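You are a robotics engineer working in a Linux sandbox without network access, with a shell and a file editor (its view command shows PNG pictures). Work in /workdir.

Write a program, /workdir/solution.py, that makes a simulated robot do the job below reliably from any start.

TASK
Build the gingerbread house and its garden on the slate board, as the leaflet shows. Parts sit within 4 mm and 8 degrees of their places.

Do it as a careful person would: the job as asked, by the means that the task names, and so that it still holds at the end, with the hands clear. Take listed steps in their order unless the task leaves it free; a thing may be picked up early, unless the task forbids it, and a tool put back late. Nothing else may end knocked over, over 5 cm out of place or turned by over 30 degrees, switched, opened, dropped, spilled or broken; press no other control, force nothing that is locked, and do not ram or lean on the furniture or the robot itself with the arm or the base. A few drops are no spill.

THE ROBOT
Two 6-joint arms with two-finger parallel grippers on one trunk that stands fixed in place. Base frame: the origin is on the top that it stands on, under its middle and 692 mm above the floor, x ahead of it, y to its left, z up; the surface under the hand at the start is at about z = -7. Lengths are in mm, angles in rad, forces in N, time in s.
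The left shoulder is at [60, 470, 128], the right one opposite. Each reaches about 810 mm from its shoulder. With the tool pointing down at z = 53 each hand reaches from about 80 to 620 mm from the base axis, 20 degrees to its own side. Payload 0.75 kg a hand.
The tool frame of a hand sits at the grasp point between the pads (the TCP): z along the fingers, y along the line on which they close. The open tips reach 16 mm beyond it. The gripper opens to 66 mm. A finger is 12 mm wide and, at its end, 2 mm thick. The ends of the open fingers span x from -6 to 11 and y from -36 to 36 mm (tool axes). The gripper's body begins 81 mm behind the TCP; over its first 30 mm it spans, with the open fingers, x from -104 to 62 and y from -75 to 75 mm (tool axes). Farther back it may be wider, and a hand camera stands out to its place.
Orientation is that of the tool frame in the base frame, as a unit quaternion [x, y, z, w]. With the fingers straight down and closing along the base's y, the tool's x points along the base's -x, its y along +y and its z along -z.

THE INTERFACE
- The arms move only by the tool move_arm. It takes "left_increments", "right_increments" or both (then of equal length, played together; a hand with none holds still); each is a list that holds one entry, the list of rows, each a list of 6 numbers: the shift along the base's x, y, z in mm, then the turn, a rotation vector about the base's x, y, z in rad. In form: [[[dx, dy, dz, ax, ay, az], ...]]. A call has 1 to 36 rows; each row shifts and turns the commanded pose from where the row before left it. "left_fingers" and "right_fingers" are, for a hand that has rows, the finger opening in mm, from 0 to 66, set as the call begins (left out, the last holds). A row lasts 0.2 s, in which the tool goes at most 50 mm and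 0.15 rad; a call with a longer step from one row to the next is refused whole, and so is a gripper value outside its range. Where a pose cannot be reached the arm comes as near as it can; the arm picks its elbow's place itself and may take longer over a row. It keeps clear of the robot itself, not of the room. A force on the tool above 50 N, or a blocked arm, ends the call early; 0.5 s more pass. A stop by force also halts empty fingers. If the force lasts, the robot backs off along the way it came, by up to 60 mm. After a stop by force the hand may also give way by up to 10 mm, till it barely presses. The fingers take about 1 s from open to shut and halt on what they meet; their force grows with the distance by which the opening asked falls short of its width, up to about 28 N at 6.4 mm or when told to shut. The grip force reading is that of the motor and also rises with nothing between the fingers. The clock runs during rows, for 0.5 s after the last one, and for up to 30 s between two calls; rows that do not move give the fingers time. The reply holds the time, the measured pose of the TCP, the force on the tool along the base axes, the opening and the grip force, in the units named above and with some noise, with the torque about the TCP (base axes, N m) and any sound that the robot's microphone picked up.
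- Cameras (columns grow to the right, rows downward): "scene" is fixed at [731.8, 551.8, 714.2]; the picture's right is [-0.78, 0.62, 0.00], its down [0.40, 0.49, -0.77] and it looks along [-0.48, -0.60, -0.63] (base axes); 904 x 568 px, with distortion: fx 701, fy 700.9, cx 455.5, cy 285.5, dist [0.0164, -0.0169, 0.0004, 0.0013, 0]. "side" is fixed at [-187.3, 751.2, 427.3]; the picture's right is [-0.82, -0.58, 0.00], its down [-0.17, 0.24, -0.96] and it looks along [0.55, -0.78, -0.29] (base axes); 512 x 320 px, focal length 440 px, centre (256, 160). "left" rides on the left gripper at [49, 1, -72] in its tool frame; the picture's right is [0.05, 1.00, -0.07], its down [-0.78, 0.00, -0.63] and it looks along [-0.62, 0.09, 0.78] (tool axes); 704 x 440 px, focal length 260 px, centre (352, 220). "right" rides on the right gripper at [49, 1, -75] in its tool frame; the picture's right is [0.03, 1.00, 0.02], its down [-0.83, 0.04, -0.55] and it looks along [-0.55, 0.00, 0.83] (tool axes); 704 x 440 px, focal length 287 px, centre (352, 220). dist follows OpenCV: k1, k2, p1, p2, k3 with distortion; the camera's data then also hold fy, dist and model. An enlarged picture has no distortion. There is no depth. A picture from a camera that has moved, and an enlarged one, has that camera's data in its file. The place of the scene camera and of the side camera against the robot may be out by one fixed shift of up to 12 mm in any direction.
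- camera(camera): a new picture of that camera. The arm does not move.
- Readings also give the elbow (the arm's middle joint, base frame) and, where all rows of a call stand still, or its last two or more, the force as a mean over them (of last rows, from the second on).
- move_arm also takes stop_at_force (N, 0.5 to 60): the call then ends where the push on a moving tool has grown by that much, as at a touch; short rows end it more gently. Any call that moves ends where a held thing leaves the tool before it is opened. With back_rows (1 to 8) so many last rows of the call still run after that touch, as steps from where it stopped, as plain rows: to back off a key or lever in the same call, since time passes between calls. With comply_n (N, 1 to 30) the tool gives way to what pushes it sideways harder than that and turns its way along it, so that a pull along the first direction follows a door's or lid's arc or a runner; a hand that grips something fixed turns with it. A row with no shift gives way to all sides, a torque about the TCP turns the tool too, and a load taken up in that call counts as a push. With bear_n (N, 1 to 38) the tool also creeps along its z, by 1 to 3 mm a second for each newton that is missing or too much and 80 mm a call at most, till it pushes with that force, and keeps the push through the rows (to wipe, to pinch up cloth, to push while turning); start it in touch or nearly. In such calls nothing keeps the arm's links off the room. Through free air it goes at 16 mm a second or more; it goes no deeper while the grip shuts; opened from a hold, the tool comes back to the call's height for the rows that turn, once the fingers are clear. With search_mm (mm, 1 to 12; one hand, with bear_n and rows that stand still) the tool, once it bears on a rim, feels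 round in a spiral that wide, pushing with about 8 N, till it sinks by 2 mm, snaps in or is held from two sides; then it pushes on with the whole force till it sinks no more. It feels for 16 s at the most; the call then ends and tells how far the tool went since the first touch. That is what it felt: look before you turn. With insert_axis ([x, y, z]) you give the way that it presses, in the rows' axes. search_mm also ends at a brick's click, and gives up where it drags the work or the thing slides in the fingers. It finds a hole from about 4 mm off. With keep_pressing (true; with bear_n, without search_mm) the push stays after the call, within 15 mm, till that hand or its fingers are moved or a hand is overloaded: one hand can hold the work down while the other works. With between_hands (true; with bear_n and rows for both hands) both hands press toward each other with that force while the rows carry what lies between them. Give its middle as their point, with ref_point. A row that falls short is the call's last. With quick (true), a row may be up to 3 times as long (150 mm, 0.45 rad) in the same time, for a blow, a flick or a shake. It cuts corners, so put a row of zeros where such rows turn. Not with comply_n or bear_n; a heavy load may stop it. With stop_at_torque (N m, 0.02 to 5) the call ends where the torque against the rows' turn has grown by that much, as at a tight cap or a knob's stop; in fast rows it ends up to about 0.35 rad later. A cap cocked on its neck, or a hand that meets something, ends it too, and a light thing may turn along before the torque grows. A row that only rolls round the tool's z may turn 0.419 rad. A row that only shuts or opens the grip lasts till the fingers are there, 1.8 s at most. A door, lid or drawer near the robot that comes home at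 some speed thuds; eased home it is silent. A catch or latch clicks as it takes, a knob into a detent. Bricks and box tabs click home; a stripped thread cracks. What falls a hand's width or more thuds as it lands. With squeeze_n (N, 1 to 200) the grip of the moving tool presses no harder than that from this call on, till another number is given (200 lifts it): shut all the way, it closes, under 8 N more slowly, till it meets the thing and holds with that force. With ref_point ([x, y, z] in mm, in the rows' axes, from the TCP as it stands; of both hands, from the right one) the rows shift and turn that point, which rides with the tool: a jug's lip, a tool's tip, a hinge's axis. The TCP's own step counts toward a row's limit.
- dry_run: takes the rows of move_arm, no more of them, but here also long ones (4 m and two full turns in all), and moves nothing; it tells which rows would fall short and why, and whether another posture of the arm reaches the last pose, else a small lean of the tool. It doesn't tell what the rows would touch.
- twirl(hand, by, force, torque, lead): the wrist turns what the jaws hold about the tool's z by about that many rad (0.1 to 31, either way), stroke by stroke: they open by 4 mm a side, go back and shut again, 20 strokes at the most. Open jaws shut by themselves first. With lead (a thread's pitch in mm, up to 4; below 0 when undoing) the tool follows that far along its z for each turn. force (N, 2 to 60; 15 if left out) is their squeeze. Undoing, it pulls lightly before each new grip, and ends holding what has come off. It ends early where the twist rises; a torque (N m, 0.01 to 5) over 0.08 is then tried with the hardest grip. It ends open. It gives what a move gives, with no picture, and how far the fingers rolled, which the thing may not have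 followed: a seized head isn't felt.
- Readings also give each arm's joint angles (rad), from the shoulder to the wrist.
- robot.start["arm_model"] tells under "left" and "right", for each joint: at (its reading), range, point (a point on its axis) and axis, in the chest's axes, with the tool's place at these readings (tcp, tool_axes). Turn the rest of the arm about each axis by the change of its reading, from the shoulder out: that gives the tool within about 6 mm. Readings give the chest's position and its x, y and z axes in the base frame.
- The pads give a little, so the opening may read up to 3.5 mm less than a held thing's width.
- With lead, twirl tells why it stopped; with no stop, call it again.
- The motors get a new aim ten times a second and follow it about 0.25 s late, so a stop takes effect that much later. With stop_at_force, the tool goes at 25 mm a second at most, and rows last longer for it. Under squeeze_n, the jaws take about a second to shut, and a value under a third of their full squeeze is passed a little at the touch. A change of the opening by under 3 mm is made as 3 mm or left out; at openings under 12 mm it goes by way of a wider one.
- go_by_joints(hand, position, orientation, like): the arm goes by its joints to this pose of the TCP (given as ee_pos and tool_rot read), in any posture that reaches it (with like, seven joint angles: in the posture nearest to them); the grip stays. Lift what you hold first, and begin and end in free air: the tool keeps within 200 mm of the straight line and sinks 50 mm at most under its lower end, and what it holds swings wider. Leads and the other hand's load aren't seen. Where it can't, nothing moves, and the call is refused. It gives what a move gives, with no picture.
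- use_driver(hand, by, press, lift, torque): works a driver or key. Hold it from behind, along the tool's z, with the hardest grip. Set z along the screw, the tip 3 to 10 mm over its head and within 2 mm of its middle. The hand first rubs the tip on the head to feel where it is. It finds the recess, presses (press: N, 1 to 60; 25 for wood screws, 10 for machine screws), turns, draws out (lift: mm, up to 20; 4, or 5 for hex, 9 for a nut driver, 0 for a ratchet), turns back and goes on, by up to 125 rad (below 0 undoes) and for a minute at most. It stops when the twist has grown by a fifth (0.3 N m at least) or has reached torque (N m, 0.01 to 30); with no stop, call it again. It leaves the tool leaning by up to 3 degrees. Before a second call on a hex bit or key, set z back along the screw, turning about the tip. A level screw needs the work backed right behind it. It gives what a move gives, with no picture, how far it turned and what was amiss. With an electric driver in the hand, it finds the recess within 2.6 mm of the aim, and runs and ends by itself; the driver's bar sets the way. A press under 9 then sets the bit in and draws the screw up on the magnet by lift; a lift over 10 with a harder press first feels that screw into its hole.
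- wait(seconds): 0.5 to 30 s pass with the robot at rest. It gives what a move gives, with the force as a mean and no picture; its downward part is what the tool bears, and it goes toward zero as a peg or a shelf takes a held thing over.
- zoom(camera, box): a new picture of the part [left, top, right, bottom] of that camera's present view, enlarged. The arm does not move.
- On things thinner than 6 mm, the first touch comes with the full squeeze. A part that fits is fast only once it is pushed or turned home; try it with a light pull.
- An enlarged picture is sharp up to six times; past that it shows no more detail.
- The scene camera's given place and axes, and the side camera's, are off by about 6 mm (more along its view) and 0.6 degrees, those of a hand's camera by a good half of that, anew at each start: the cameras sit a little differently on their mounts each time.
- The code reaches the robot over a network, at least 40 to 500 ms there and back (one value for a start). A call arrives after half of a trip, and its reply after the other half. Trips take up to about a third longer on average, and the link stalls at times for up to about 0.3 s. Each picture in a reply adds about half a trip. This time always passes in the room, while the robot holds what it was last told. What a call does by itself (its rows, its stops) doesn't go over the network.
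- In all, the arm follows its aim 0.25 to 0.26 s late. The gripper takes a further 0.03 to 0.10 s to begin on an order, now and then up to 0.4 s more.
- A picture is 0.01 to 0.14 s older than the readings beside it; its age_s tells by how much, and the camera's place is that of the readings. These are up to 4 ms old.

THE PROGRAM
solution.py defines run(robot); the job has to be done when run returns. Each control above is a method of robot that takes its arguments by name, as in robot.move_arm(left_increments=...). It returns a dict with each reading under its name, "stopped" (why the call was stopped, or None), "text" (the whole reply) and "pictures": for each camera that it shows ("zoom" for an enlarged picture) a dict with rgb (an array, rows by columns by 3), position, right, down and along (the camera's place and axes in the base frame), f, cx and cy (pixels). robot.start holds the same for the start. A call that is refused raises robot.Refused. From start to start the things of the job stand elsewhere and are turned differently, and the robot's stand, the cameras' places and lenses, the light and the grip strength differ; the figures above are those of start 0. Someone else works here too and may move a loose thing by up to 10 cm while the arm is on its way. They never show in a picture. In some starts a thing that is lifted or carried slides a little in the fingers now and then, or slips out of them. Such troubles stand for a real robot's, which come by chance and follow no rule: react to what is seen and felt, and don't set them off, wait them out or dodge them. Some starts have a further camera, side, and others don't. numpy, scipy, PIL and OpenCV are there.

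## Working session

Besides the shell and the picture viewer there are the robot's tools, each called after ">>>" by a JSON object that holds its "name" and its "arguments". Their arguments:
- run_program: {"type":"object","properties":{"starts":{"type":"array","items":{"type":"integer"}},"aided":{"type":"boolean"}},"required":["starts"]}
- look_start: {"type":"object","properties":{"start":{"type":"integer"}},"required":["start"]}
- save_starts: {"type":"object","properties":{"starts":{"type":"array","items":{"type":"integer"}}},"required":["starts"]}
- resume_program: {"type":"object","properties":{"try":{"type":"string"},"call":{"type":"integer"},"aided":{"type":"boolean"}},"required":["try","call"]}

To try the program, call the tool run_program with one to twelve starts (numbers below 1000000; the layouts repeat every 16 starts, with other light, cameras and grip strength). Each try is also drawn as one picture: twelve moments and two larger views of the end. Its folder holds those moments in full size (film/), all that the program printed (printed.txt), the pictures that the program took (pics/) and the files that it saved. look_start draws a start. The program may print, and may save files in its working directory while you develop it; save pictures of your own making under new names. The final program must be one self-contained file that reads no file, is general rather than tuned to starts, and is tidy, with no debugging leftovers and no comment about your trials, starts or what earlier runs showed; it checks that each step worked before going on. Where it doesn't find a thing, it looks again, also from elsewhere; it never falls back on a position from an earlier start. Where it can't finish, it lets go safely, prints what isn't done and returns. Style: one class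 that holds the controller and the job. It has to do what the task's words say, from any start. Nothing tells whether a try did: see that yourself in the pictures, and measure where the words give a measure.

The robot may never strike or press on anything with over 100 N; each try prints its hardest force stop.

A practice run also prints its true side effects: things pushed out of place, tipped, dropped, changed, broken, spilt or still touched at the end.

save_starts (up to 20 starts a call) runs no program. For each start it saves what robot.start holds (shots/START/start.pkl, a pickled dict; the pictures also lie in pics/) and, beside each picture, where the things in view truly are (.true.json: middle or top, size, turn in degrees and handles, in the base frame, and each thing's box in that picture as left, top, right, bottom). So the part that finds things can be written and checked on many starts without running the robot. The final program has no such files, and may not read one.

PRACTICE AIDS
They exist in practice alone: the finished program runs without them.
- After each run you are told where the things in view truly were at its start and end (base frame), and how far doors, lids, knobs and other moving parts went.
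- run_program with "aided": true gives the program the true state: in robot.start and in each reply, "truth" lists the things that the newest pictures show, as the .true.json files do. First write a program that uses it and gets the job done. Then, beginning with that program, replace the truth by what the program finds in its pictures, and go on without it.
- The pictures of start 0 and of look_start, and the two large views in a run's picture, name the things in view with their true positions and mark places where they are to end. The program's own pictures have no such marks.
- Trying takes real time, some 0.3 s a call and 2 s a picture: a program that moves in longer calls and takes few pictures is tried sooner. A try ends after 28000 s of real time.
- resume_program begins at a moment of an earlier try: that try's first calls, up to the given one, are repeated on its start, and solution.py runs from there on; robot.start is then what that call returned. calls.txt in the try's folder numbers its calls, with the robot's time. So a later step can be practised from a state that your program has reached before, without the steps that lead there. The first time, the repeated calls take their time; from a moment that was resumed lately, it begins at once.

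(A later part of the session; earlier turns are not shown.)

```bash
cd /workdir && wc -l src/*.py && ls runs | tail -30
```

```text
   212 src/10_math.py
   206 src/20_shapes.py
   143 src/30_image.py
   212 src/40_state.py
   191 src/50_see.py
   286 src/60_find.py
   233 src/70_move.py
   127 src/80_plan.py
   152 src/85_look.py
   235 src/90_job.py
  1997 total
010_start109
010_start110
010_start111
011_start101
011_start111
012_start101
012_start111
013_start101
013_start111
014_start101
014_start111
015_start112
015_start115
015_start116
015_start119
016_start113
016_start116
016_start120
016_start127
017_start120
020_start128
020_start130
020_start131
020_start133
020_start134
020_start135
020_start137
020_start138
f_113
f_116
```

```bash
cd /workdir && cat src/90_job.py
```

```text
    # ----------------------------------------------------------------------------------------- the job

    def grasp(self, arm, part, grip):
        """Takes hold of the part, where it stands or from the other hand."""
        def tool_at(back):
            return self.pose(part) @ grip @ shift(-back * Z)

        if not self.examine(arm, self.outline_points(part), self.pose(part)[:3, 1], [[part]]):
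            self.surveyed = False
            raise RuntimeError("the %s is not where it was" % part.kind)
        self.set_fingers(arm, self.opening(part))
        self.approach(arm, [tool_at(STANDOFF), tool_at(0), shift(self.lift_height(part) * Z) @ tool_at(0)], bool(part.arm))
        self.look([arm.name], self.outline_points(part))
        company = [part.on] + self.riders(part.on) if part.on else []
        if not (self.seen(part) or self.seen(*company)) or self.miss(arm, tool_at(STANDOFF)) > 25:
            raise RuntimeError("the %s has been moved" % part.kind)
        self.steer(arm, tool_at(STANDOFF - 10))
        self.settle(arm, tool_at(STANDOFF - 12), (4, 2, 6))
        self.steer(arm, tool_at(8))
        if part is self.candy:
            self.settle(arm, tool_at(5), (2, 1.2, 1.5))
            if not self.lower(arm, tool_at, 5, 0):
                self.steer(arm, self.tool(arm) @ shift(-Z), True)
        else:
            self.settle(arm, tool_at(0), (2, 0.8, 1.5))
            if self.miss(arm, tool_at(0)) > 5:
                raise RuntimeError("the fingers did not get round the %s" % part.kind)
        self.set_fingers(arm, 0)
        if abs(arm.gap - 2 * part.shape.high[1] * self.scale) > 3.5:
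            raise RuntimeError("the fingers missed the %s" % part.kind)
        giver, holder, lifted = part.arm, part.on, shift(self.lift_height(part) * Z) @ self.tool(arm)
        self.note_held(arm, part, grip)
        if giver:
            self.withdraw(giver, part)
        else:
            self.steer(arm, shift(6 * Z) @ self.tool(arm), True)
            self.steer(arm, lifted)
        if holder:
            self.loosen(holder.index, 3 * NUDGED)

    def note_held(self, arm, part, grip):
        """The fingers have squared the part up between them, and left it as it was in their plane."""
        pivot = carry(inverse(self.pose(part)) @ self.tool(arm), PAD) * (1, 0, 1)
        slip = step_between(np.eye(4), shift(-pivot) @ grip @ inverse(self.tool(arm)) @ self.pose(part) @ shift(pivot))
        pose = self.tool(arm) @ inverse(grip) @ shift(pivot) @ twist(slip * (1, 0, 1, 0, 1, 0)) @ shift(-pivot)
        self.put(part, pose, IN_HAND, arm=arm, pivot=pivot)

    def note_placed(self, part, place):
        self.put(part, self.site(place), place.play, on=place.on)
        part.place, part.astray = place, False

    def miss(self, arm, tool):
        return length(step_between(self.tool(arm), tool)[:3])

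    def withdraw(self, arm, part):
        self.set_fingers(arm, self.opening(part) - 4)
        start = self.tool(arm)
        for back in (8, STANDOFF):
            self.steer(arm, start @ shift(-back * Z))

    def set_down(self, arm, place, end):
        """Guides the held part into its place by sight, lets go of it there and looks how it sits."""
        part, watcher = arm.held, self.other(arm)
        groups = [[part], [place.on] + self.riders(place.on)] if place.on else [[part]]
        gates = [gate * self.scale - end[2, 3] for gate in place.gates] or [4]

        def tool_at(level):
            return shift(level * Z) @ self.site(place) @ end @ inverse(self.pose(part)) @ self.tool(arm)

        def height():
            return self.middle(part)[2] - carry(self.site(place) @ end, part.shape.middle * self.scale)[2]

        def scene():
            points = self.outline_points(part)
            return np.r_[points, carry(self.site(place) @ inverse(self.pose(part)), points)]

        def check():
            self.loosen(part.index, IN_HAND[0] / 3)
            self.look(self.cameras, scene())
            if not all(self.seen(*group) for group in groups) or self.miss(arm, tool_at(height())) > 15:
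                raise RuntimeError("the %s or its place has moved" % part.kind)

        arm.claim = self.approach(arm, [tool_at(gates[0] + 26), tool_at(gates[0] / 2), tool_at(0), tool_at(0) @ shift(-STANDOFF * Z)])
        if watcher.held:
            check()
        elif not self.examine(watcher, scene(), self.site(place)[:3, 1], groups, self.cameras):
            self.surveyed = self.seen(*groups[-1])
            raise RuntimeError("the %s and its place were not both seen" % part.kind)
        arm.claim = arm.claim[:0]
        if self.miss(arm, tool_at(gates[0] + 26)) > 25:
            raise RuntimeError("the %s or its place has moved" % part.kind)
        self.steer(arm, tool_at(gates[0] + 17))
        self.steer(arm, tool_at(gates[0] + 10))
        for gate, floor in zip(gates, [gate + 8 for gate in gates[1:]] + [3]):
            for attempt in range(4):
                self.steer(arm, tool_at(gate + 4), gate < gates[0])
                check()
                if attempt and self.doubtful():
                    raise RuntimeError("a part that was in its place has shifted")
                self.settle(arm, tool_at(gate + 3), (1.5, 1, 2.5), gate < gates[0])
                if self.lower(arm, tool_at, gate + 1, max(gate - 6, 1)) or not place.gates:
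                    break
                for thing in groups[-1]:
                    self.loosen(thing.index, thing.play[0] / 2 * self.seen(thing))
            else:
                raise RuntimeError("the %s did not go in" % part.kind)
            if gate - 8 > floor and not self.lower(arm, tool_at, gate - 6, floor, 2.5):
                raise RuntimeError("the %s stuck" % part.kind)
        for _ in range(3):
            self.lower(arm, tool_at, height(), 0)
            check()
            if height() < 1.5:
                break
        if height() > 3.5:
            raise RuntimeError("the %s did not go all the way down" % part.kind)
        self.note_placed(part, place)
        self.withdraw(arm, part)
        self.loosen(groups[-1][0].index, NUDGED)
        self.look(self.cameras, scene())
        if self.in_place(part) and (part.shown < 40 or part.matched < 0.6):
            self.inspect(part)

    def carry_out(self, plan):
        grips = self.grips(plan.part.shape)
        for arm, grip in plan.chain:
            plan.grip = grip
            if plan.part.arm is self.other(arm):
                self.travel(plan.part.arm, self.meeting(plan.part.arm, grips.poses[grip]))
            if plan.part.arm is not arm:
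                self.grasp(arm, plan.part, grips.poses[grip])
        self.set_down(plan.part.arm, plan.place, plan.end)

    def open_places(self):
        filled = [part.place for part in self.parts if self.in_place(part)]
        return [place for place in self.places if not among(place, filled)]

    def due_places(self):
        """The open places of the leaflet's first step that isn't done."""
        waiting = self.open_places()
        return [place for place in waiting if place.step == waiting[0].step]

    def places_aside(self, part):
        """Where the part can be put out of the way: its slot in the rack, or for the candy the bare table."""
        if part is not self.candy:
            return [part.slot]
        spots = twist(self.random.uniform((120, -480, self.table, 0, 0, -1.6), (480, 480, self.table, 0, 0, 1.6), (300, 6)))
        spots = [spot for spot in spots if self.room_at(carry(spot, part.shape.rim[:, :3])).min() > 45
                 and self.gap_around(part, spot) > 35]
        spots.sort(key=lambda spot: length(spot[:3, 3] - self.middle(part)))
        return [Record(kind="table", on=None, pose=spot, gates=(), play=LYING) for spot in spots[:4]]

    def wanted_moves(self):
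        """Lists of (place, part) to choose the next move from, the most urgent list first."""
        due = self.due_places()
        if due[0].kind != self.candy.kind and self.knows(self.candy) and (self.candy.arm or any(
                shape_distance(self.shapes[place.kind], carry(inverse(self.site(place)), self.outline_points(self.candy))).min() < 20
                for place in due)):
            yield [(place, self.candy) for place in self.places_aside(self.candy)]
        free = [part for part in self.parts if self.knows(part) and not self.in_place(part)]
        moves = [(place, part) for place in due for part in free if place.kind == part.kind]
        yield [(place, part) for place, part in moves if part.place is place]
        moves = [(place, part) for place, part in moves if not among(place, [other.place for other in free])]
        yield [(place, part) for place, part in moves if part.arm]
        yield [(place, part) for part in free if part.arm for place in self.places_aside(part)]
        yield moves

    def next_plan(self):
        for moves in self.wanted_moves():
            for self.room in self.rooms:
                plan = min((self.plan(*move) for move in moves), key=lambda plan: plan.cost, default=None)
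                if plan and np.isfinite(plan.cost):
                    return plan
        self.room, self.surveyed = self.rooms[0], False
        raise RuntimeError("no %s can be got at" % self.due_places()[0].kind)

    def back_off(self):
        """Takes both hands clear of whatever they are at, and notes a part that has left the fingers."""
        for arm in self.arms:
            arm.claim = arm.claim[:0]
            if arm.held and arm.gap < 2.5:
                self.remove(arm.held)
            if not arm.held and arm.gap < OPENING - 5:
                self.set_fingers(arm, OPENING)
        for arm in sorted(self.arms, key=lambda arm: bool(arm.held)) if self.rooms else ():
            start = self.tool(arm)
            for way in (6, 20, 45, 70, 95, 120):
                goal = shift(way * Z) @ start if arm.held else start @ shift(-way * Z)
                if self.clearance(arm, arm.q[None]) > 12 or joint_room(self.joints_for(arm, goal)) < -0.05:
                    break
                self.steer(arm, goal, way < 10)

    def build(self):
        """Works through the leaflet; after a trouble it backs off and goes on from what it then finds."""
        troubles, shaken = 0, False
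        for _ in range(60):
            plan = None
            try:
                if shaken:
                    self.back_off()
                if troubles > 15:
                    return
                if not self.surveyed:
                    self.survey()
                for part in self.doubtful():
                    self.inspect(part)
                if not self.open_places():
                    return
                plan = self.next_plan()
                self.carry_out(plan)
                shaken = False
            except (RuntimeError, self.robot.Refused) as trouble:
                print("Trouble: %s" % trouble)
                troubles, shaken = troubles + 1, True
                if plan:
                    self.grips(plan.part.shape).costs[plan.grip] += 0.4

    def finish(self):
        """Puts down whatever is still held and takes the hands clear of the work."""
        for arm in self.arms if self.rooms else ():
            try:
                if arm.held:
                    self.carry_out(min((self.plan(place, arm.held) for place in self.places_aside(arm.held)),
                                       key=lambda plan: plan.cost))
                self.travel(arm, self.joints_for(arm, shift((260, 330 * arm.side, 310)) @ turn(1, np.pi)))
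            except (RuntimeError, self.robot.Refused) as trouble:
                print("Trouble: %s" % trouble)
        missing = [place.kind for place in self.open_places()]
        print("Not done: " + ", ".join(missing) if missing else "All parts are in their places.")


def run(robot):
    builder = Builder(robot)
    builder.build()
    builder.finish()
```

```bash
cd /workdir && cat src/10_math.py src/20_shapes.py
```

```text
"""Builds the gingerbread house and its garden on the slate board.

One Kalman filter holds the size of the kit, the errors of both arms and of the cameras, and the pose
of every thing. It is fed by matching the things' outlines to the pictures. Grips and paths are planned
against that model, and every part is guided into its place by sight and checked there.

Lengths are in mm and angles in rad. Poses are 4 x 4 matrices. Shapes are given at the kit's nominal
size; a biscuit's x runs along its foot, its y through its thickness and its z upwards.
"""
import itertools
from types import SimpleNamespace as Record

import cv2
import numpy as np
from scipy import ndimage
from scipy.optimize import linear_sum_assignment
from scipy.sparse.csgraph import dijkstra
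from scipy.spatial import ConvexHull
from scipy.spatial.distance import cdist
from scipy.spatial.transform import Rotation

# ---------------------------------------------------------------------------------------------- poses

X, Y, Z = np.eye(3)


def length(v):
    return np.linalg.norm(v, axis=-1)


def unit(v):
    return v / np.maximum(length(v), 1e-12)[..., None]


def dot(a, b):
    return (a * b).sum(-1)


def shift(v):
    """The pose, or stack of poses, that shifts by v."""
    v = np.asarray(v, float)
    pose = np.tile(np.eye(4), v.shape[:-1] + (1, 1))
    pose[..., :3, 3] = v
    return pose


def turn(axis, angle):
    """The pose, or stack of poses, that turns about the axis numbered 0, 1 or 2."""
    pose = np.tile(np.eye(4), np.shape(angle) + (1, 1))
    i, j = (axis + 1) % 3, (axis + 2) % 3
    pose[..., i, i] = pose[..., j, j] = np.cos(angle)
    pose[..., j, i] = np.sin(angle)
    pose[..., i, j] = -pose[..., j, i]
    return pose


def twist(v):
    """The pose, or stack of poses, of a shift and a rotation vector."""
    v = np.array(v, float)
    pose = shift(v[..., :3])
    pose[..., :3, :3] = Rotation.from_rotvec(v[..., 3:]).as_matrix()
    return pose


def step_between(a, b):
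    """The shift and the rotation vector, in the outer axes, that lead from pose a to pose b."""
    rotation = Rotation.from_matrix(b[..., :3, :3] @ np.swapaxes(a[..., :3, :3], -1, -2))
    return np.concatenate([b[..., :3, 3] - a[..., :3, 3], rotation.as_rotvec()], -1)


def blend(a, b, shares):
    """Poses on the straight way from pose a to pose b."""
    return shift(a[:3, 3]) @ twist(np.outer(shares, step_between(a, b))) @ shift(-a[:3, 3]) @ a


def inverse(pose):
    return np.linalg.inv(pose)


def carry(pose, points):
    """Points moved by a pose, or by each of a stack of poses."""
    points = np.asarray(points, float)
    if points.ndim == 1:
        return pose[..., :3, :3] @ points + pose[..., :3, 3]
    return points @ np.swapaxes(pose[..., :3, :3], -1, -2) + pose[..., None, :3, 3]


def adjoint(pose):
    """Maps a small twist in the pose's own frame to the same motion in the base frame."""
    axes = pose[:3, :3]
    out = np.zeros((6, 6))
    out[:3, :3] = out[3:, 3:] = axes
    out[:3, 3:] = np.cross(pose[:3, 3], axes.T).T
    return out


def among(thing, things):
    return any(thing is other for other in things)


def corners(low, high):
    return np.array(list(itertools.product(*zip(low, high))), float)


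# ---------------------------------------------------------------------------------------------- robot

SHOULDER = np.array([60.0, 470.0, 128.1])
UPPER_ARM, FOREARM, HAND = np.array([60.0, 0.0, 300.0]), 300.0, 199.8
JOINT_AXES = (2, 1, 1, 2, 1, 2)
JOINT_LOW = np.array([-2.6, -0.65, 0.36, -2.6, 0.25, -3.0])
JOINT_HIGH = np.array([2.6, 1.17, 2.85, 2.6, 2.14, 3.0])
PAD = np.array([4.2, 0.0, 9.0])  # the middle of the pads in the tool frame
FINGER = np.array([[16.5, -1, 9.5, 0, 2], [-20, -13, 20, 2.5, 19], [-45, -22, 35, 4.3, 27],
                   [-72, -18, 28, 5, 28]])  # sections: z, from x, to x, from y, to y
LINK_BOXES = [(0, (-75, -75, -135), (75, 75, -45)), (0, (-45, -55, -45), (45, 55, 35)),
              (1, (-22, -35, 0), (22, 35, 300)), (1, (-22, -50, 275), (85, 50, 325)),
              (2, (-25, -38, -25), (25, 38, 320)), (4, (-38, -36, -15), (38, 36, 68)),
              (5, (-38, -20, -132), (20, 20, -97)), (5, (-16, -77, -98), (24, 77, -72)),
              (5, (-110, -23, -137), (-38, 23, -95)), (5, (24, -11, -94), (63, 11, -70))]
LINK_BALLS = np.array([(0, 0, 0, -90, 85), (0, 0, 0, 0, 60), (2, 0, 0, 0, 58)]
                      + [(1, 0, 0, z, 42) for z in (90, 160, 230, 295)]
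                      + [(2, 0, 0, z, 40) for z in (60, 110, 160, 210, 255, 300)]
                      + [(5, 4, y, -85, 24) for y in range(-63, 64, 21)]
                      + [(5, 52, 0, -82, 14), (5, 35, 0, -84, 10), (5, -85, 0, -116, 34), (5, -50, 0, -120, 24),
                         (5, -8, 0, -115, 36), (5, 0, 0, -155, 44)], float)  # link, x, y, z, radius
FIRST_MOVING, FIRST_FOREARM, FIRST_HAND = 2, 7, 13  # among those balls
HAND_OUTLINE = [(-1, 16.5), (9.5, 16.5), (20, -20), (35, -45), (35, -70), (63, -70), (63, -94), (42, -104), (42, -200),
                (-42, -200), (-42, -137), (-110, -137), (-110, -95), (-38, -95), (-22, -72), (-22, -45), (-13, -20)]
JOINT_REACH = np.array([450, 450, 350, 170, 220, 110])  # about how far a rad of each joint moves the hand
STIFFNESS = np.array([100, 105, 135, 27, 50, 20])  # of the joints, in N m a rad
SLACK = np.array([[2.2, 2, 1, 2.5, 3, 1.2], [0, 24, 8, 2, 5, 0]]) * 1e-3  # their lag from friction: bare, and by load
SAG = np.array([0, 33, 3, 13, 16, 0]) * 1e-3  # how far they sink below their command, by load
TARE = np.array([0, 0.83, 0.2, 0, 0, 0])  # what their torques read with neither friction nor touch, by load


def link_frames(q):
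    """The six links' poses in the shoulder's frame, the tool last; q may be a stack."""
    q = np.asarray(q, float)
    frames = [turn(2, q[..., 0])]
    frames.append(frames[-1] @ turn(1, q[..., 1]))
    frames.append(frames[-1] @ shift(UPPER_ARM) @ turn(1, q[..., 2]))
    frames.append(frames[-1] @ shift(FOREARM * Z) @ turn(2, q[..., 3]))
    frames.append(frames[-1] @ turn(1, q[..., 4]))
    frames.append(frames[-1] @ turn(2, q[..., 5]) @ shift(HAND * Z))
    return np.stack(frames, -3)


def solve_joints(tool):
    """Joint angles for a tool pose, or a stack of them, in the shoulder's frame."""
    wrist = tool[..., :3, 3] - HAND * tool[..., :3, 2]
    upper, crook = length(UPPER_ARM), np.arctan2(UPPER_ARM[0], UPPER_ARM[2])
    bend = np.arccos(np.clip((dot(wrist, wrist) - upper ** 2 - FOREARM ** 2) / (2 * upper * FOREARM), -1, 1))
    waist = np.arctan2(wrist[..., 1], wrist[..., 0])
    shoulder = (np.arctan2(length(wrist[..., :2]), wrist[..., 2]) - crook
                - np.arctan2(FOREARM * np.sin(bend), upper + FOREARM * np.cos(bend)))
    hand = turn(1, -shoulder - bend - crook) @ turn(2, -waist) @ tool
    return np.stack([waist, shoulder, bend + crook, np.arctan2(hand[..., 1, 2], hand[..., 0, 2]),
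                     np.arccos(np.clip(hand[..., 2, 2], -1, 1)), np.arctan2(hand[..., 2, 1], -hand[..., 2, 0])], -1)


def joint_room(q):
    """How far the joints are from their nearest limit, or the gripper's housing from the forearm."""
    housing = JOINT_HIGH[4] - 0.36 * np.clip((np.abs(q[..., 5]) - 1.8) / 0.7, 0, 1) - q[..., 4]
    return np.minimum(np.minimum(q - JOINT_LOW, JOINT_HIGH - q).min(-1), housing)


def joint_loads(q):
    """The share of its greatest gravity torque that each joint bears."""
    frames = link_frames(q)
    weight = carry(frames[..., 5, :, :], (-12, 0, -110))
    return np.stack([-np.cross(frames[..., i, :3, axis], weight - frames[..., i, :3, 3])[..., 2] / reach
                     for i, (axis, reach) in enumerate(zip(JOINT_AXES, (600, 600, 350, 90, 90, 90)))], -1)


def joint_slack(q):
    return SLACK[0] + SLACK[1] * np.abs(joint_loads(q))


def hull_planes(points):
    return np.unique(ConvexHull(points).equations.round(6), axis=0)


def finger_solids(side):
    """The bounding planes of the two convex pieces of a shut finger."""
    sections = [[(x, side * y, z) for x in (x0, x1) for y in (y0, y1)] for z, x0, x1, y0, y1 in FINGER]
    return [hull_planes(np.concatenate(sections[:2])), hull_planes(np.concatenate(sections[1:]))]


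def finger_balls(gap):
    """Balls (x, y, z, radius) that fill both fingers at this opening, in the tool frame."""
    balls = []
    for z in (15.3, 12.5, 9, 4, -2, -10, -20, -33, -47, -62):
        x0, x1, y0, y1 = (np.interp(-z, -FINGER[:, 0], column) for column in FINGER.T[1:])
        radius = (y1 - y0) / 2
        for x, side in itertools.product(np.linspace(x0 + 0.8 * radius, x1 - 0.8 * radius, 2 + (z > 0)), (-1, 1)):
            balls.append((x, side * (gap + y0 + y1) / 2, z, radius))
    return np.array(balls)


LINK_SOLIDS = [(link, hull_planes(corners(low, high))) for link, low, high in LINK_BOXES]
FINGER_SOLIDS = [(side, planes) for side in (-1, 1) for planes in finger_solids(side)]


def crosses(planes, start, ends, margin):
    """Whether the lines from start to the ends run into a convex solid that is grown by the margin."""
    outside = planes[:, :3] @ start + planes[:, 3] - margin
    rate = planes[:, :3] @ (ends - start).T + 1e-12
    at = -outside[:, None] / rate
    enter, leave = np.where(rate < 0, at, -np.inf).max(0), np.where(rate > 0, at, np.inf).min(0)
    return (enter < leave) & (enter > 0) & (enter < 1)


# --------------------------------------------------------------------------------------------- shapes

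TABLE, GINGER, WOOD, CLIP, SLATE, SUGAR = range(6)
THICK, SLAB, CLIP_HEIGHT, RACK_FLOOR, RACK_TOP, CANDY_RADIUS = 6.0, 10.0, 9.0, 14.0, 28.0, 6.0
FIELD_RIM, FIELD_GRAIN = 40, 2  # a prism's distance field reaches this far and has so many cells a mm


def prism(polygon, thick, stuff, frame=np.eye(4), bevel=0.4, spacing=2.0):
    """A polygon in x and z, drawn out along y. Each edge sample holds its place, its direction and the
    normals of the two faces that meet there."""
    polygon = np.array(polygon, float)
    if cv2.contourArea(polygon.astype(np.float32), True) < 0:
        polygon = polygon[::-1]
    vertices = np.insert(polygon, 1, 0, axis=1)
    sides = np.roll(vertices, -1, 0) - vertices
    normals = np.cross(Y, unit(sides))

    def shares(span):
        count = max(1, int(span / spacing))
        return (np.arange(count) + 0.5) / count

    edges = []
    for i, (vertex, side) in enumerate(zip(vertices, sides)):
        edges += [(vertex + side * share + face * thick / 2, unit(side), normals[i], face)
                  for face in (-Y, Y) for share in shares(length(side))]
        if normals[i - 1] @ unit(side) < -0.1:
            edges += [(vertex + Y * thick * (share - 0.5), Y, normals[i - 1], normals[i]) for share in shares(thick)]
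    edges = np.array(edges) @ frame[:3, :3].T
    edges[:, 0] += frame[:3, 3]
    low, high = vertices.min(0) - Y * thick / 2, vertices.max(0) + Y * thick / 2
    field = None
    if len(polygon) != 4:
        xs, zs = (np.arange(low[i] - FIELD_RIM, high[i] + FIELD_RIM, 1 / FIELD_GRAIN) for i in (0, 2))
        contour = polygon.astype(np.float32)
        field = -np.array([[cv2.pointPolygonTest(contour, (x, z), True) for z in zs] for x in xs])
    return Record(edges=edges, low=low, high=high, field=field, back=inverse(frame), stuff=stuff, bevel=bevel)


def block(middle, size, stuff, frame=np.eye(4), **finish):
    x, z = size[0] / 2, size[2] / 2
    return prism([(-x, -z), (x, -z), (x, z), (-x, z)], size[1], stuff, frame @ shift(middle), **finish)


def polygon_distance(solid, points):
    """The signed distance from a prism's polygon, for points in the prism's own frame."""
    if solid.field is None:
        beyond = np.maximum(solid.low - points, points - solid.high)[..., ::2]
        return length(np.maximum(beyond, 0)) + np.minimum(beyond.max(-1), 0)
    cells = np.rint((points - solid.low + FIELD_RIM)[..., ::2] * FIELD_GRAIN).astype(int)
    cells = np.clip(cells, 0, np.array(solid.field.shape) - 1)
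    return solid.field[cells[..., 0], cells[..., 1]]


def shape_distance(shape, points):
    """The signed distance of points from a shape; from afar, that from its box."""
    out = length(np.maximum(np.maximum(shape.low - points, points - shape.high), 0))
    near = out < FIELD_RIM
    if near.any():
        points, best = points[near], np.inf
        for solid in shape.bulk:
            local = carry(solid.back, points)
            flat, across = polygon_distance(solid, local), np.abs(local[:, 1]) - solid.high[1]
            outside = np.hypot(np.maximum(flat, 0), np.maximum(across, 0))
            best = np.minimum(best, outside + np.minimum(np.maximum(flat, across), 0))
        out[near] = best
    return out


def box_span(low, high, start, rays):
    """Which rays meet a box, and at what multiples of themselves they enter and leave it."""
    rays = rays.T + 1e-12
    a, b = (low - start)[:, None] / rays, (high - start)[:, None] / rays
    enter, leave = np.minimum(a, b).max(0), np.maximum(a, b).min(0)
    met = np.flatnonzero((enter < leave) & (leave > 0))
    return met, enter[met], leave[met]


def shape_hits(shape, start, rays):
    """At what multiple of itself each ray first meets a shape, and the stuff that it meets."""
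    first, stuff = np.full(len(rays), np.inf), np.full(len(rays), TABLE)
    near = box_span(shape.low, shape.high, start, rays)[0]
    for solid in shape.solids if len(near) else ():
        origin, local = carry(solid.back, start), rays[near] @ solid.back[:3, :3].T
        met, enter, leave = box_span(solid.low, solid.high, origin, local)
        if len(met) and solid.field is not None:
            at = enter[:, None] + (leave - enter)[:, None] * np.linspace(0, 1, 16)
            inside = polygon_distance(solid, origin + at[..., None] * local[met, None]) < 0
            enter = np.where(inside, at, np.inf).min(1)
        closer = enter < first[near[met]]
        first[near[met][closer]], stuff[near[met][closer]] = enter[closer], solid.stuff
    return first, stuff


def make_shape(solids, bulk=None, **more):
    """A rigid set of prisms; bulk is a coarser set that is used for clearances."""
    counts = [len(solid.edges) for solid in solids]
    box = np.concatenate([carry(inverse(solid.back), corners(solid.low, solid.high)) for solid in solids])
    return Record(solids=solids, bulk=bulk or solids, low=box.min(0), high=box.max(0),
                  middle=(box.min(0) + box.max(0)) / 2, edges=np.concatenate([solid.edges for solid in solids]),
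                  stuff=np.repeat([solid.stuff for solid in solids], counts),
                  bevel=np.repeat([solid.bevel for solid in solids], counts), **more)


def rim_balls(polygon, radius, spacing):
    """Balls (x, y, z, radius) along a polygon in x and z."""
    points = np.concatenate([np.linspace(a, b, int(length(b - a) / spacing) + 1, endpoint=False)
                             for a, b in zip(polygon, np.roll(polygon, -1, 0))])
    return np.insert(points, (1, 2), (0, radius), axis=1)


def biscuit(half, holds):
    """A biscuit from the right half of its outline; holds are the spots (x, z) fit for the pads."""
    polygon = np.array(half + [(-x, z) for x, z in half[::-1] if x > 0], float)
    hull = polygon[ConvexHull(polygon).vertices]
    return make_shape([prism(polygon, THICK, GINGER)], holds=holds + [(-x, z) for x, z in holds if x > 0],
                      rim=rim_balls(hull - THICK / 2 * unit(hull - hull.mean(0)), THICK / 2, 13))


def slot(x, mouth, end):
    """The outline of a chamfered slot, from its left lip to its right one."""
    lip = mouth + 2.2 * np.sign(end - mouth)
    return [(x - 5.5, mouth), (x - 3.9, lip), (x - 3.9, end), (x + 3.9, end), (x + 3.9, lip), (x + 5.5, mouth)]


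def rack_shape(width, pitch, contents, gap=7.6):
    slots = (np.arange(len(contents)) - (len(contents) - 1) / 2) * pitch
    end = slots[-1] + 14
    solids = [block((0, 0, RACK_FLOOR / 2), (width, 2 * end, RACK_FLOOR), WOOD, spacing=5, bevel=1.0)]
    for y0, y1 in zip(np.r_[-end, slots + gap / 2], np.r_[slots - gap / 2, end]):
        solids.append(block((0, (y0 + y1) / 2, (RACK_FLOOR + RACK_TOP) / 2), (width, y1 - y0, RACK_TOP - RACK_FLOOR),
                            WOOD, spacing=5, bevel=1.0))
    return make_shape(solids, [block((0, 0, RACK_TOP / 2), (width, 2 * end, RACK_TOP), WOOD, spacing=50)],
                      slots=slots, contents=contents)


def standing(x, y, quarter=0):
    return shift((x, y, SLAB)) @ turn(2, quarter * np.pi / 2)


def sloping(side):
    return standing(0, 40, side) @ shift(135 * Z) @ turn(0, -np.pi / 4) @ shift((0, -THICK / 2, -88.9))


# The leaflet's steps: each part's kind, its place on the board, and how high above that place its foot
# meets a clip or a slot on the way down.
LEAFLET = [
    [("toadstool", standing(-42, -62), (9,))] + [("fence", standing(x, -108), (9,)) for x in (-68, 68)],
    [("lower tree half", standing(x, -52), (9,)) for x in (-110, 110)],
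    [("upper tree half", standing(x, -52, 1), (84, 42)) for x in (-110, 110)],
    [("side wall", standing(x, 40, 1), (9,)) for x in (-48, 48)],
    [("gable", standing(0, y), (80, 40)) for y in (-12, 92)],
    [("roof panel", sloping(side), ()) for side in (-1, 1)],
    [("candy stick", standing(0, 40, 1) @ shift(136.2 * Z), ())],
]
# Poses against their places at which parts may be let go where the fingers have no room to follow them home.
RELEASES = {"upper tree half": shift(np.outer((0, 9, 15, 18), Z)),
            "roof panel": shift(Z) @ turn(0, np.radians([1, 5, 8, 11, 14])),
            "candy stick": shift(np.outer((1, 2.5, 4, 5.5), Z))}
# The middles of the leaflet's prints, on its card.
PRINTS = [(x, 0, z) for x in (-153, -51, 51, 153) for z in (122, 214)] + [(-102, 0, 45), (102, 0, 45)]
CLIPPED = {"toadstool": 14.4, "fence": 40.4, "lower tree half": 28.4, "side wall": 70.4}  # middle to clip's end


def board_shape():
    slab = block((0, 0, SLAB / 2), (300, 250, SLAB), SLATE, spacing=6, bevel=1.5)
    solids, bulk, clips = [slab], [slab], []
    for (kind, place, _), half_turn in itertools.product(itertools.chain(*LEAFLET), (0, np.pi)):
        if kind in CLIPPED:
            frame = place @ turn(2, half_turn) @ shift((CLIPPED[kind], 0, CLIP_HEIGHT / 2))
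            bars = [((2.9, 0, 0), (5.8, 19.9))] + [((-2.75, y, 0), (16.9, 6.6)) for y in (-6.75, 6.75)]
            solids += [block(at, size + (CLIP_HEIGHT,), CLIP, frame, spacing=4, bevel=2.5) for at, size in bars]
            bulk.append(block((-2.75, 0, 0), (16.9, 20, CLIP_HEIGHT), CLIP, frame, spacing=50))
            clips.append(carry(frame, (-2, 0, 1.5)))
    return make_shape(solids, bulk, clips=np.array(clips))


def leaflet_shape(lean, size):
    depth, height = 300 * size * np.sin(lean), 300 * size * np.cos(lean)
    return make_shape([prism([(-4, 0), (150 * size, 0), (depth - 4, height)], 424 * size, TABLE, turn(2, np.pi / 2), spacing=12)])


def kit_shapes():
    tree = [(28, 0), (28, 11), (15, 35), (23, 35), (11, 60), (18, 60), (9, 84)]
    cap = [(21 * np.cos(a), 26 + 21 * np.sin(a)) for a in np.arange(4) * np.pi / 8] + [(0, 47)]
    ring = [(CANDY_RADIUS * np.cos(a), CANDY_RADIUS * (1 + np.sin(a))) for a in np.arange(16) * np.pi / 8]
    candy = prism(ring, 130, SUGAR, turn(2, np.pi / 2), bevel=0)
    return {
        "fence": biscuit([(40, 0), (40, 32), (33, 40), (26, 32), (26, 26), (18, 26), (18, 32), (11, 40), (4, 32),
                          (4, 26)], [(11, 26.5), (32, 26.5)]),
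        "toadstool": biscuit([(14, 0), (14, 13), (10, 13), (7, 26)] + cap, [(0, 35), (11, 35)]),
        "lower tree half": biscuit(tree + slot(0, 84, 42)[:2:-1], [(9.5, 66), (11, 43), (16, 12)]),
        "upper tree half": biscuit(slot(0, 0, 42)[3:] + tree, [(0, 79), (12, 67), (14, 43), (16, 12)]),
        "side wall": biscuit([(70, 0), (70, 80)] + slot(52, 80, 40)[::-1], [(0, 64), (34, 64), (63, 66), (58, 30)]),
        "gable": biscuit(slot(48, 0, 40) + [(65, 0), (65, 60), (77.8, 72.8), (70.7, 79.9), (62.9, 72.1), (0, 135)],
                         [(0, 112), (20, 94), (44, 70), (53, 52)]),
        "roof panel": biscuit([(70, 0), (70, 88)], [(0, 80), (30, 80), (58, 77), (64.5, 62), (64.5, 44)]),
        "candy stick": make_shape([candy], holds=[(x, 9.5) for x in (0, 15, 30)],
                                  rim=np.array([(x, 0, CANDY_RADIUS, CANDY_RADIUS) for x in range(-60, 61, 10)])),
        "board": board_shape(),
        "leaflet": leaflet_shape(0.4, 1),
        "stick rest": make_shape([block((0, 0, 11), (90, 28, 22), TABLE, spacing=5)]),
        "wide rack": rack_shape(150, 43, 2 * ["side wall", "roof panel", "gable"]),
        "narrow rack": rack_shape(100, 40, ["toadstool"] + 2 * ["fence", "lower tree half", "upper tree half"]),
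    }
```

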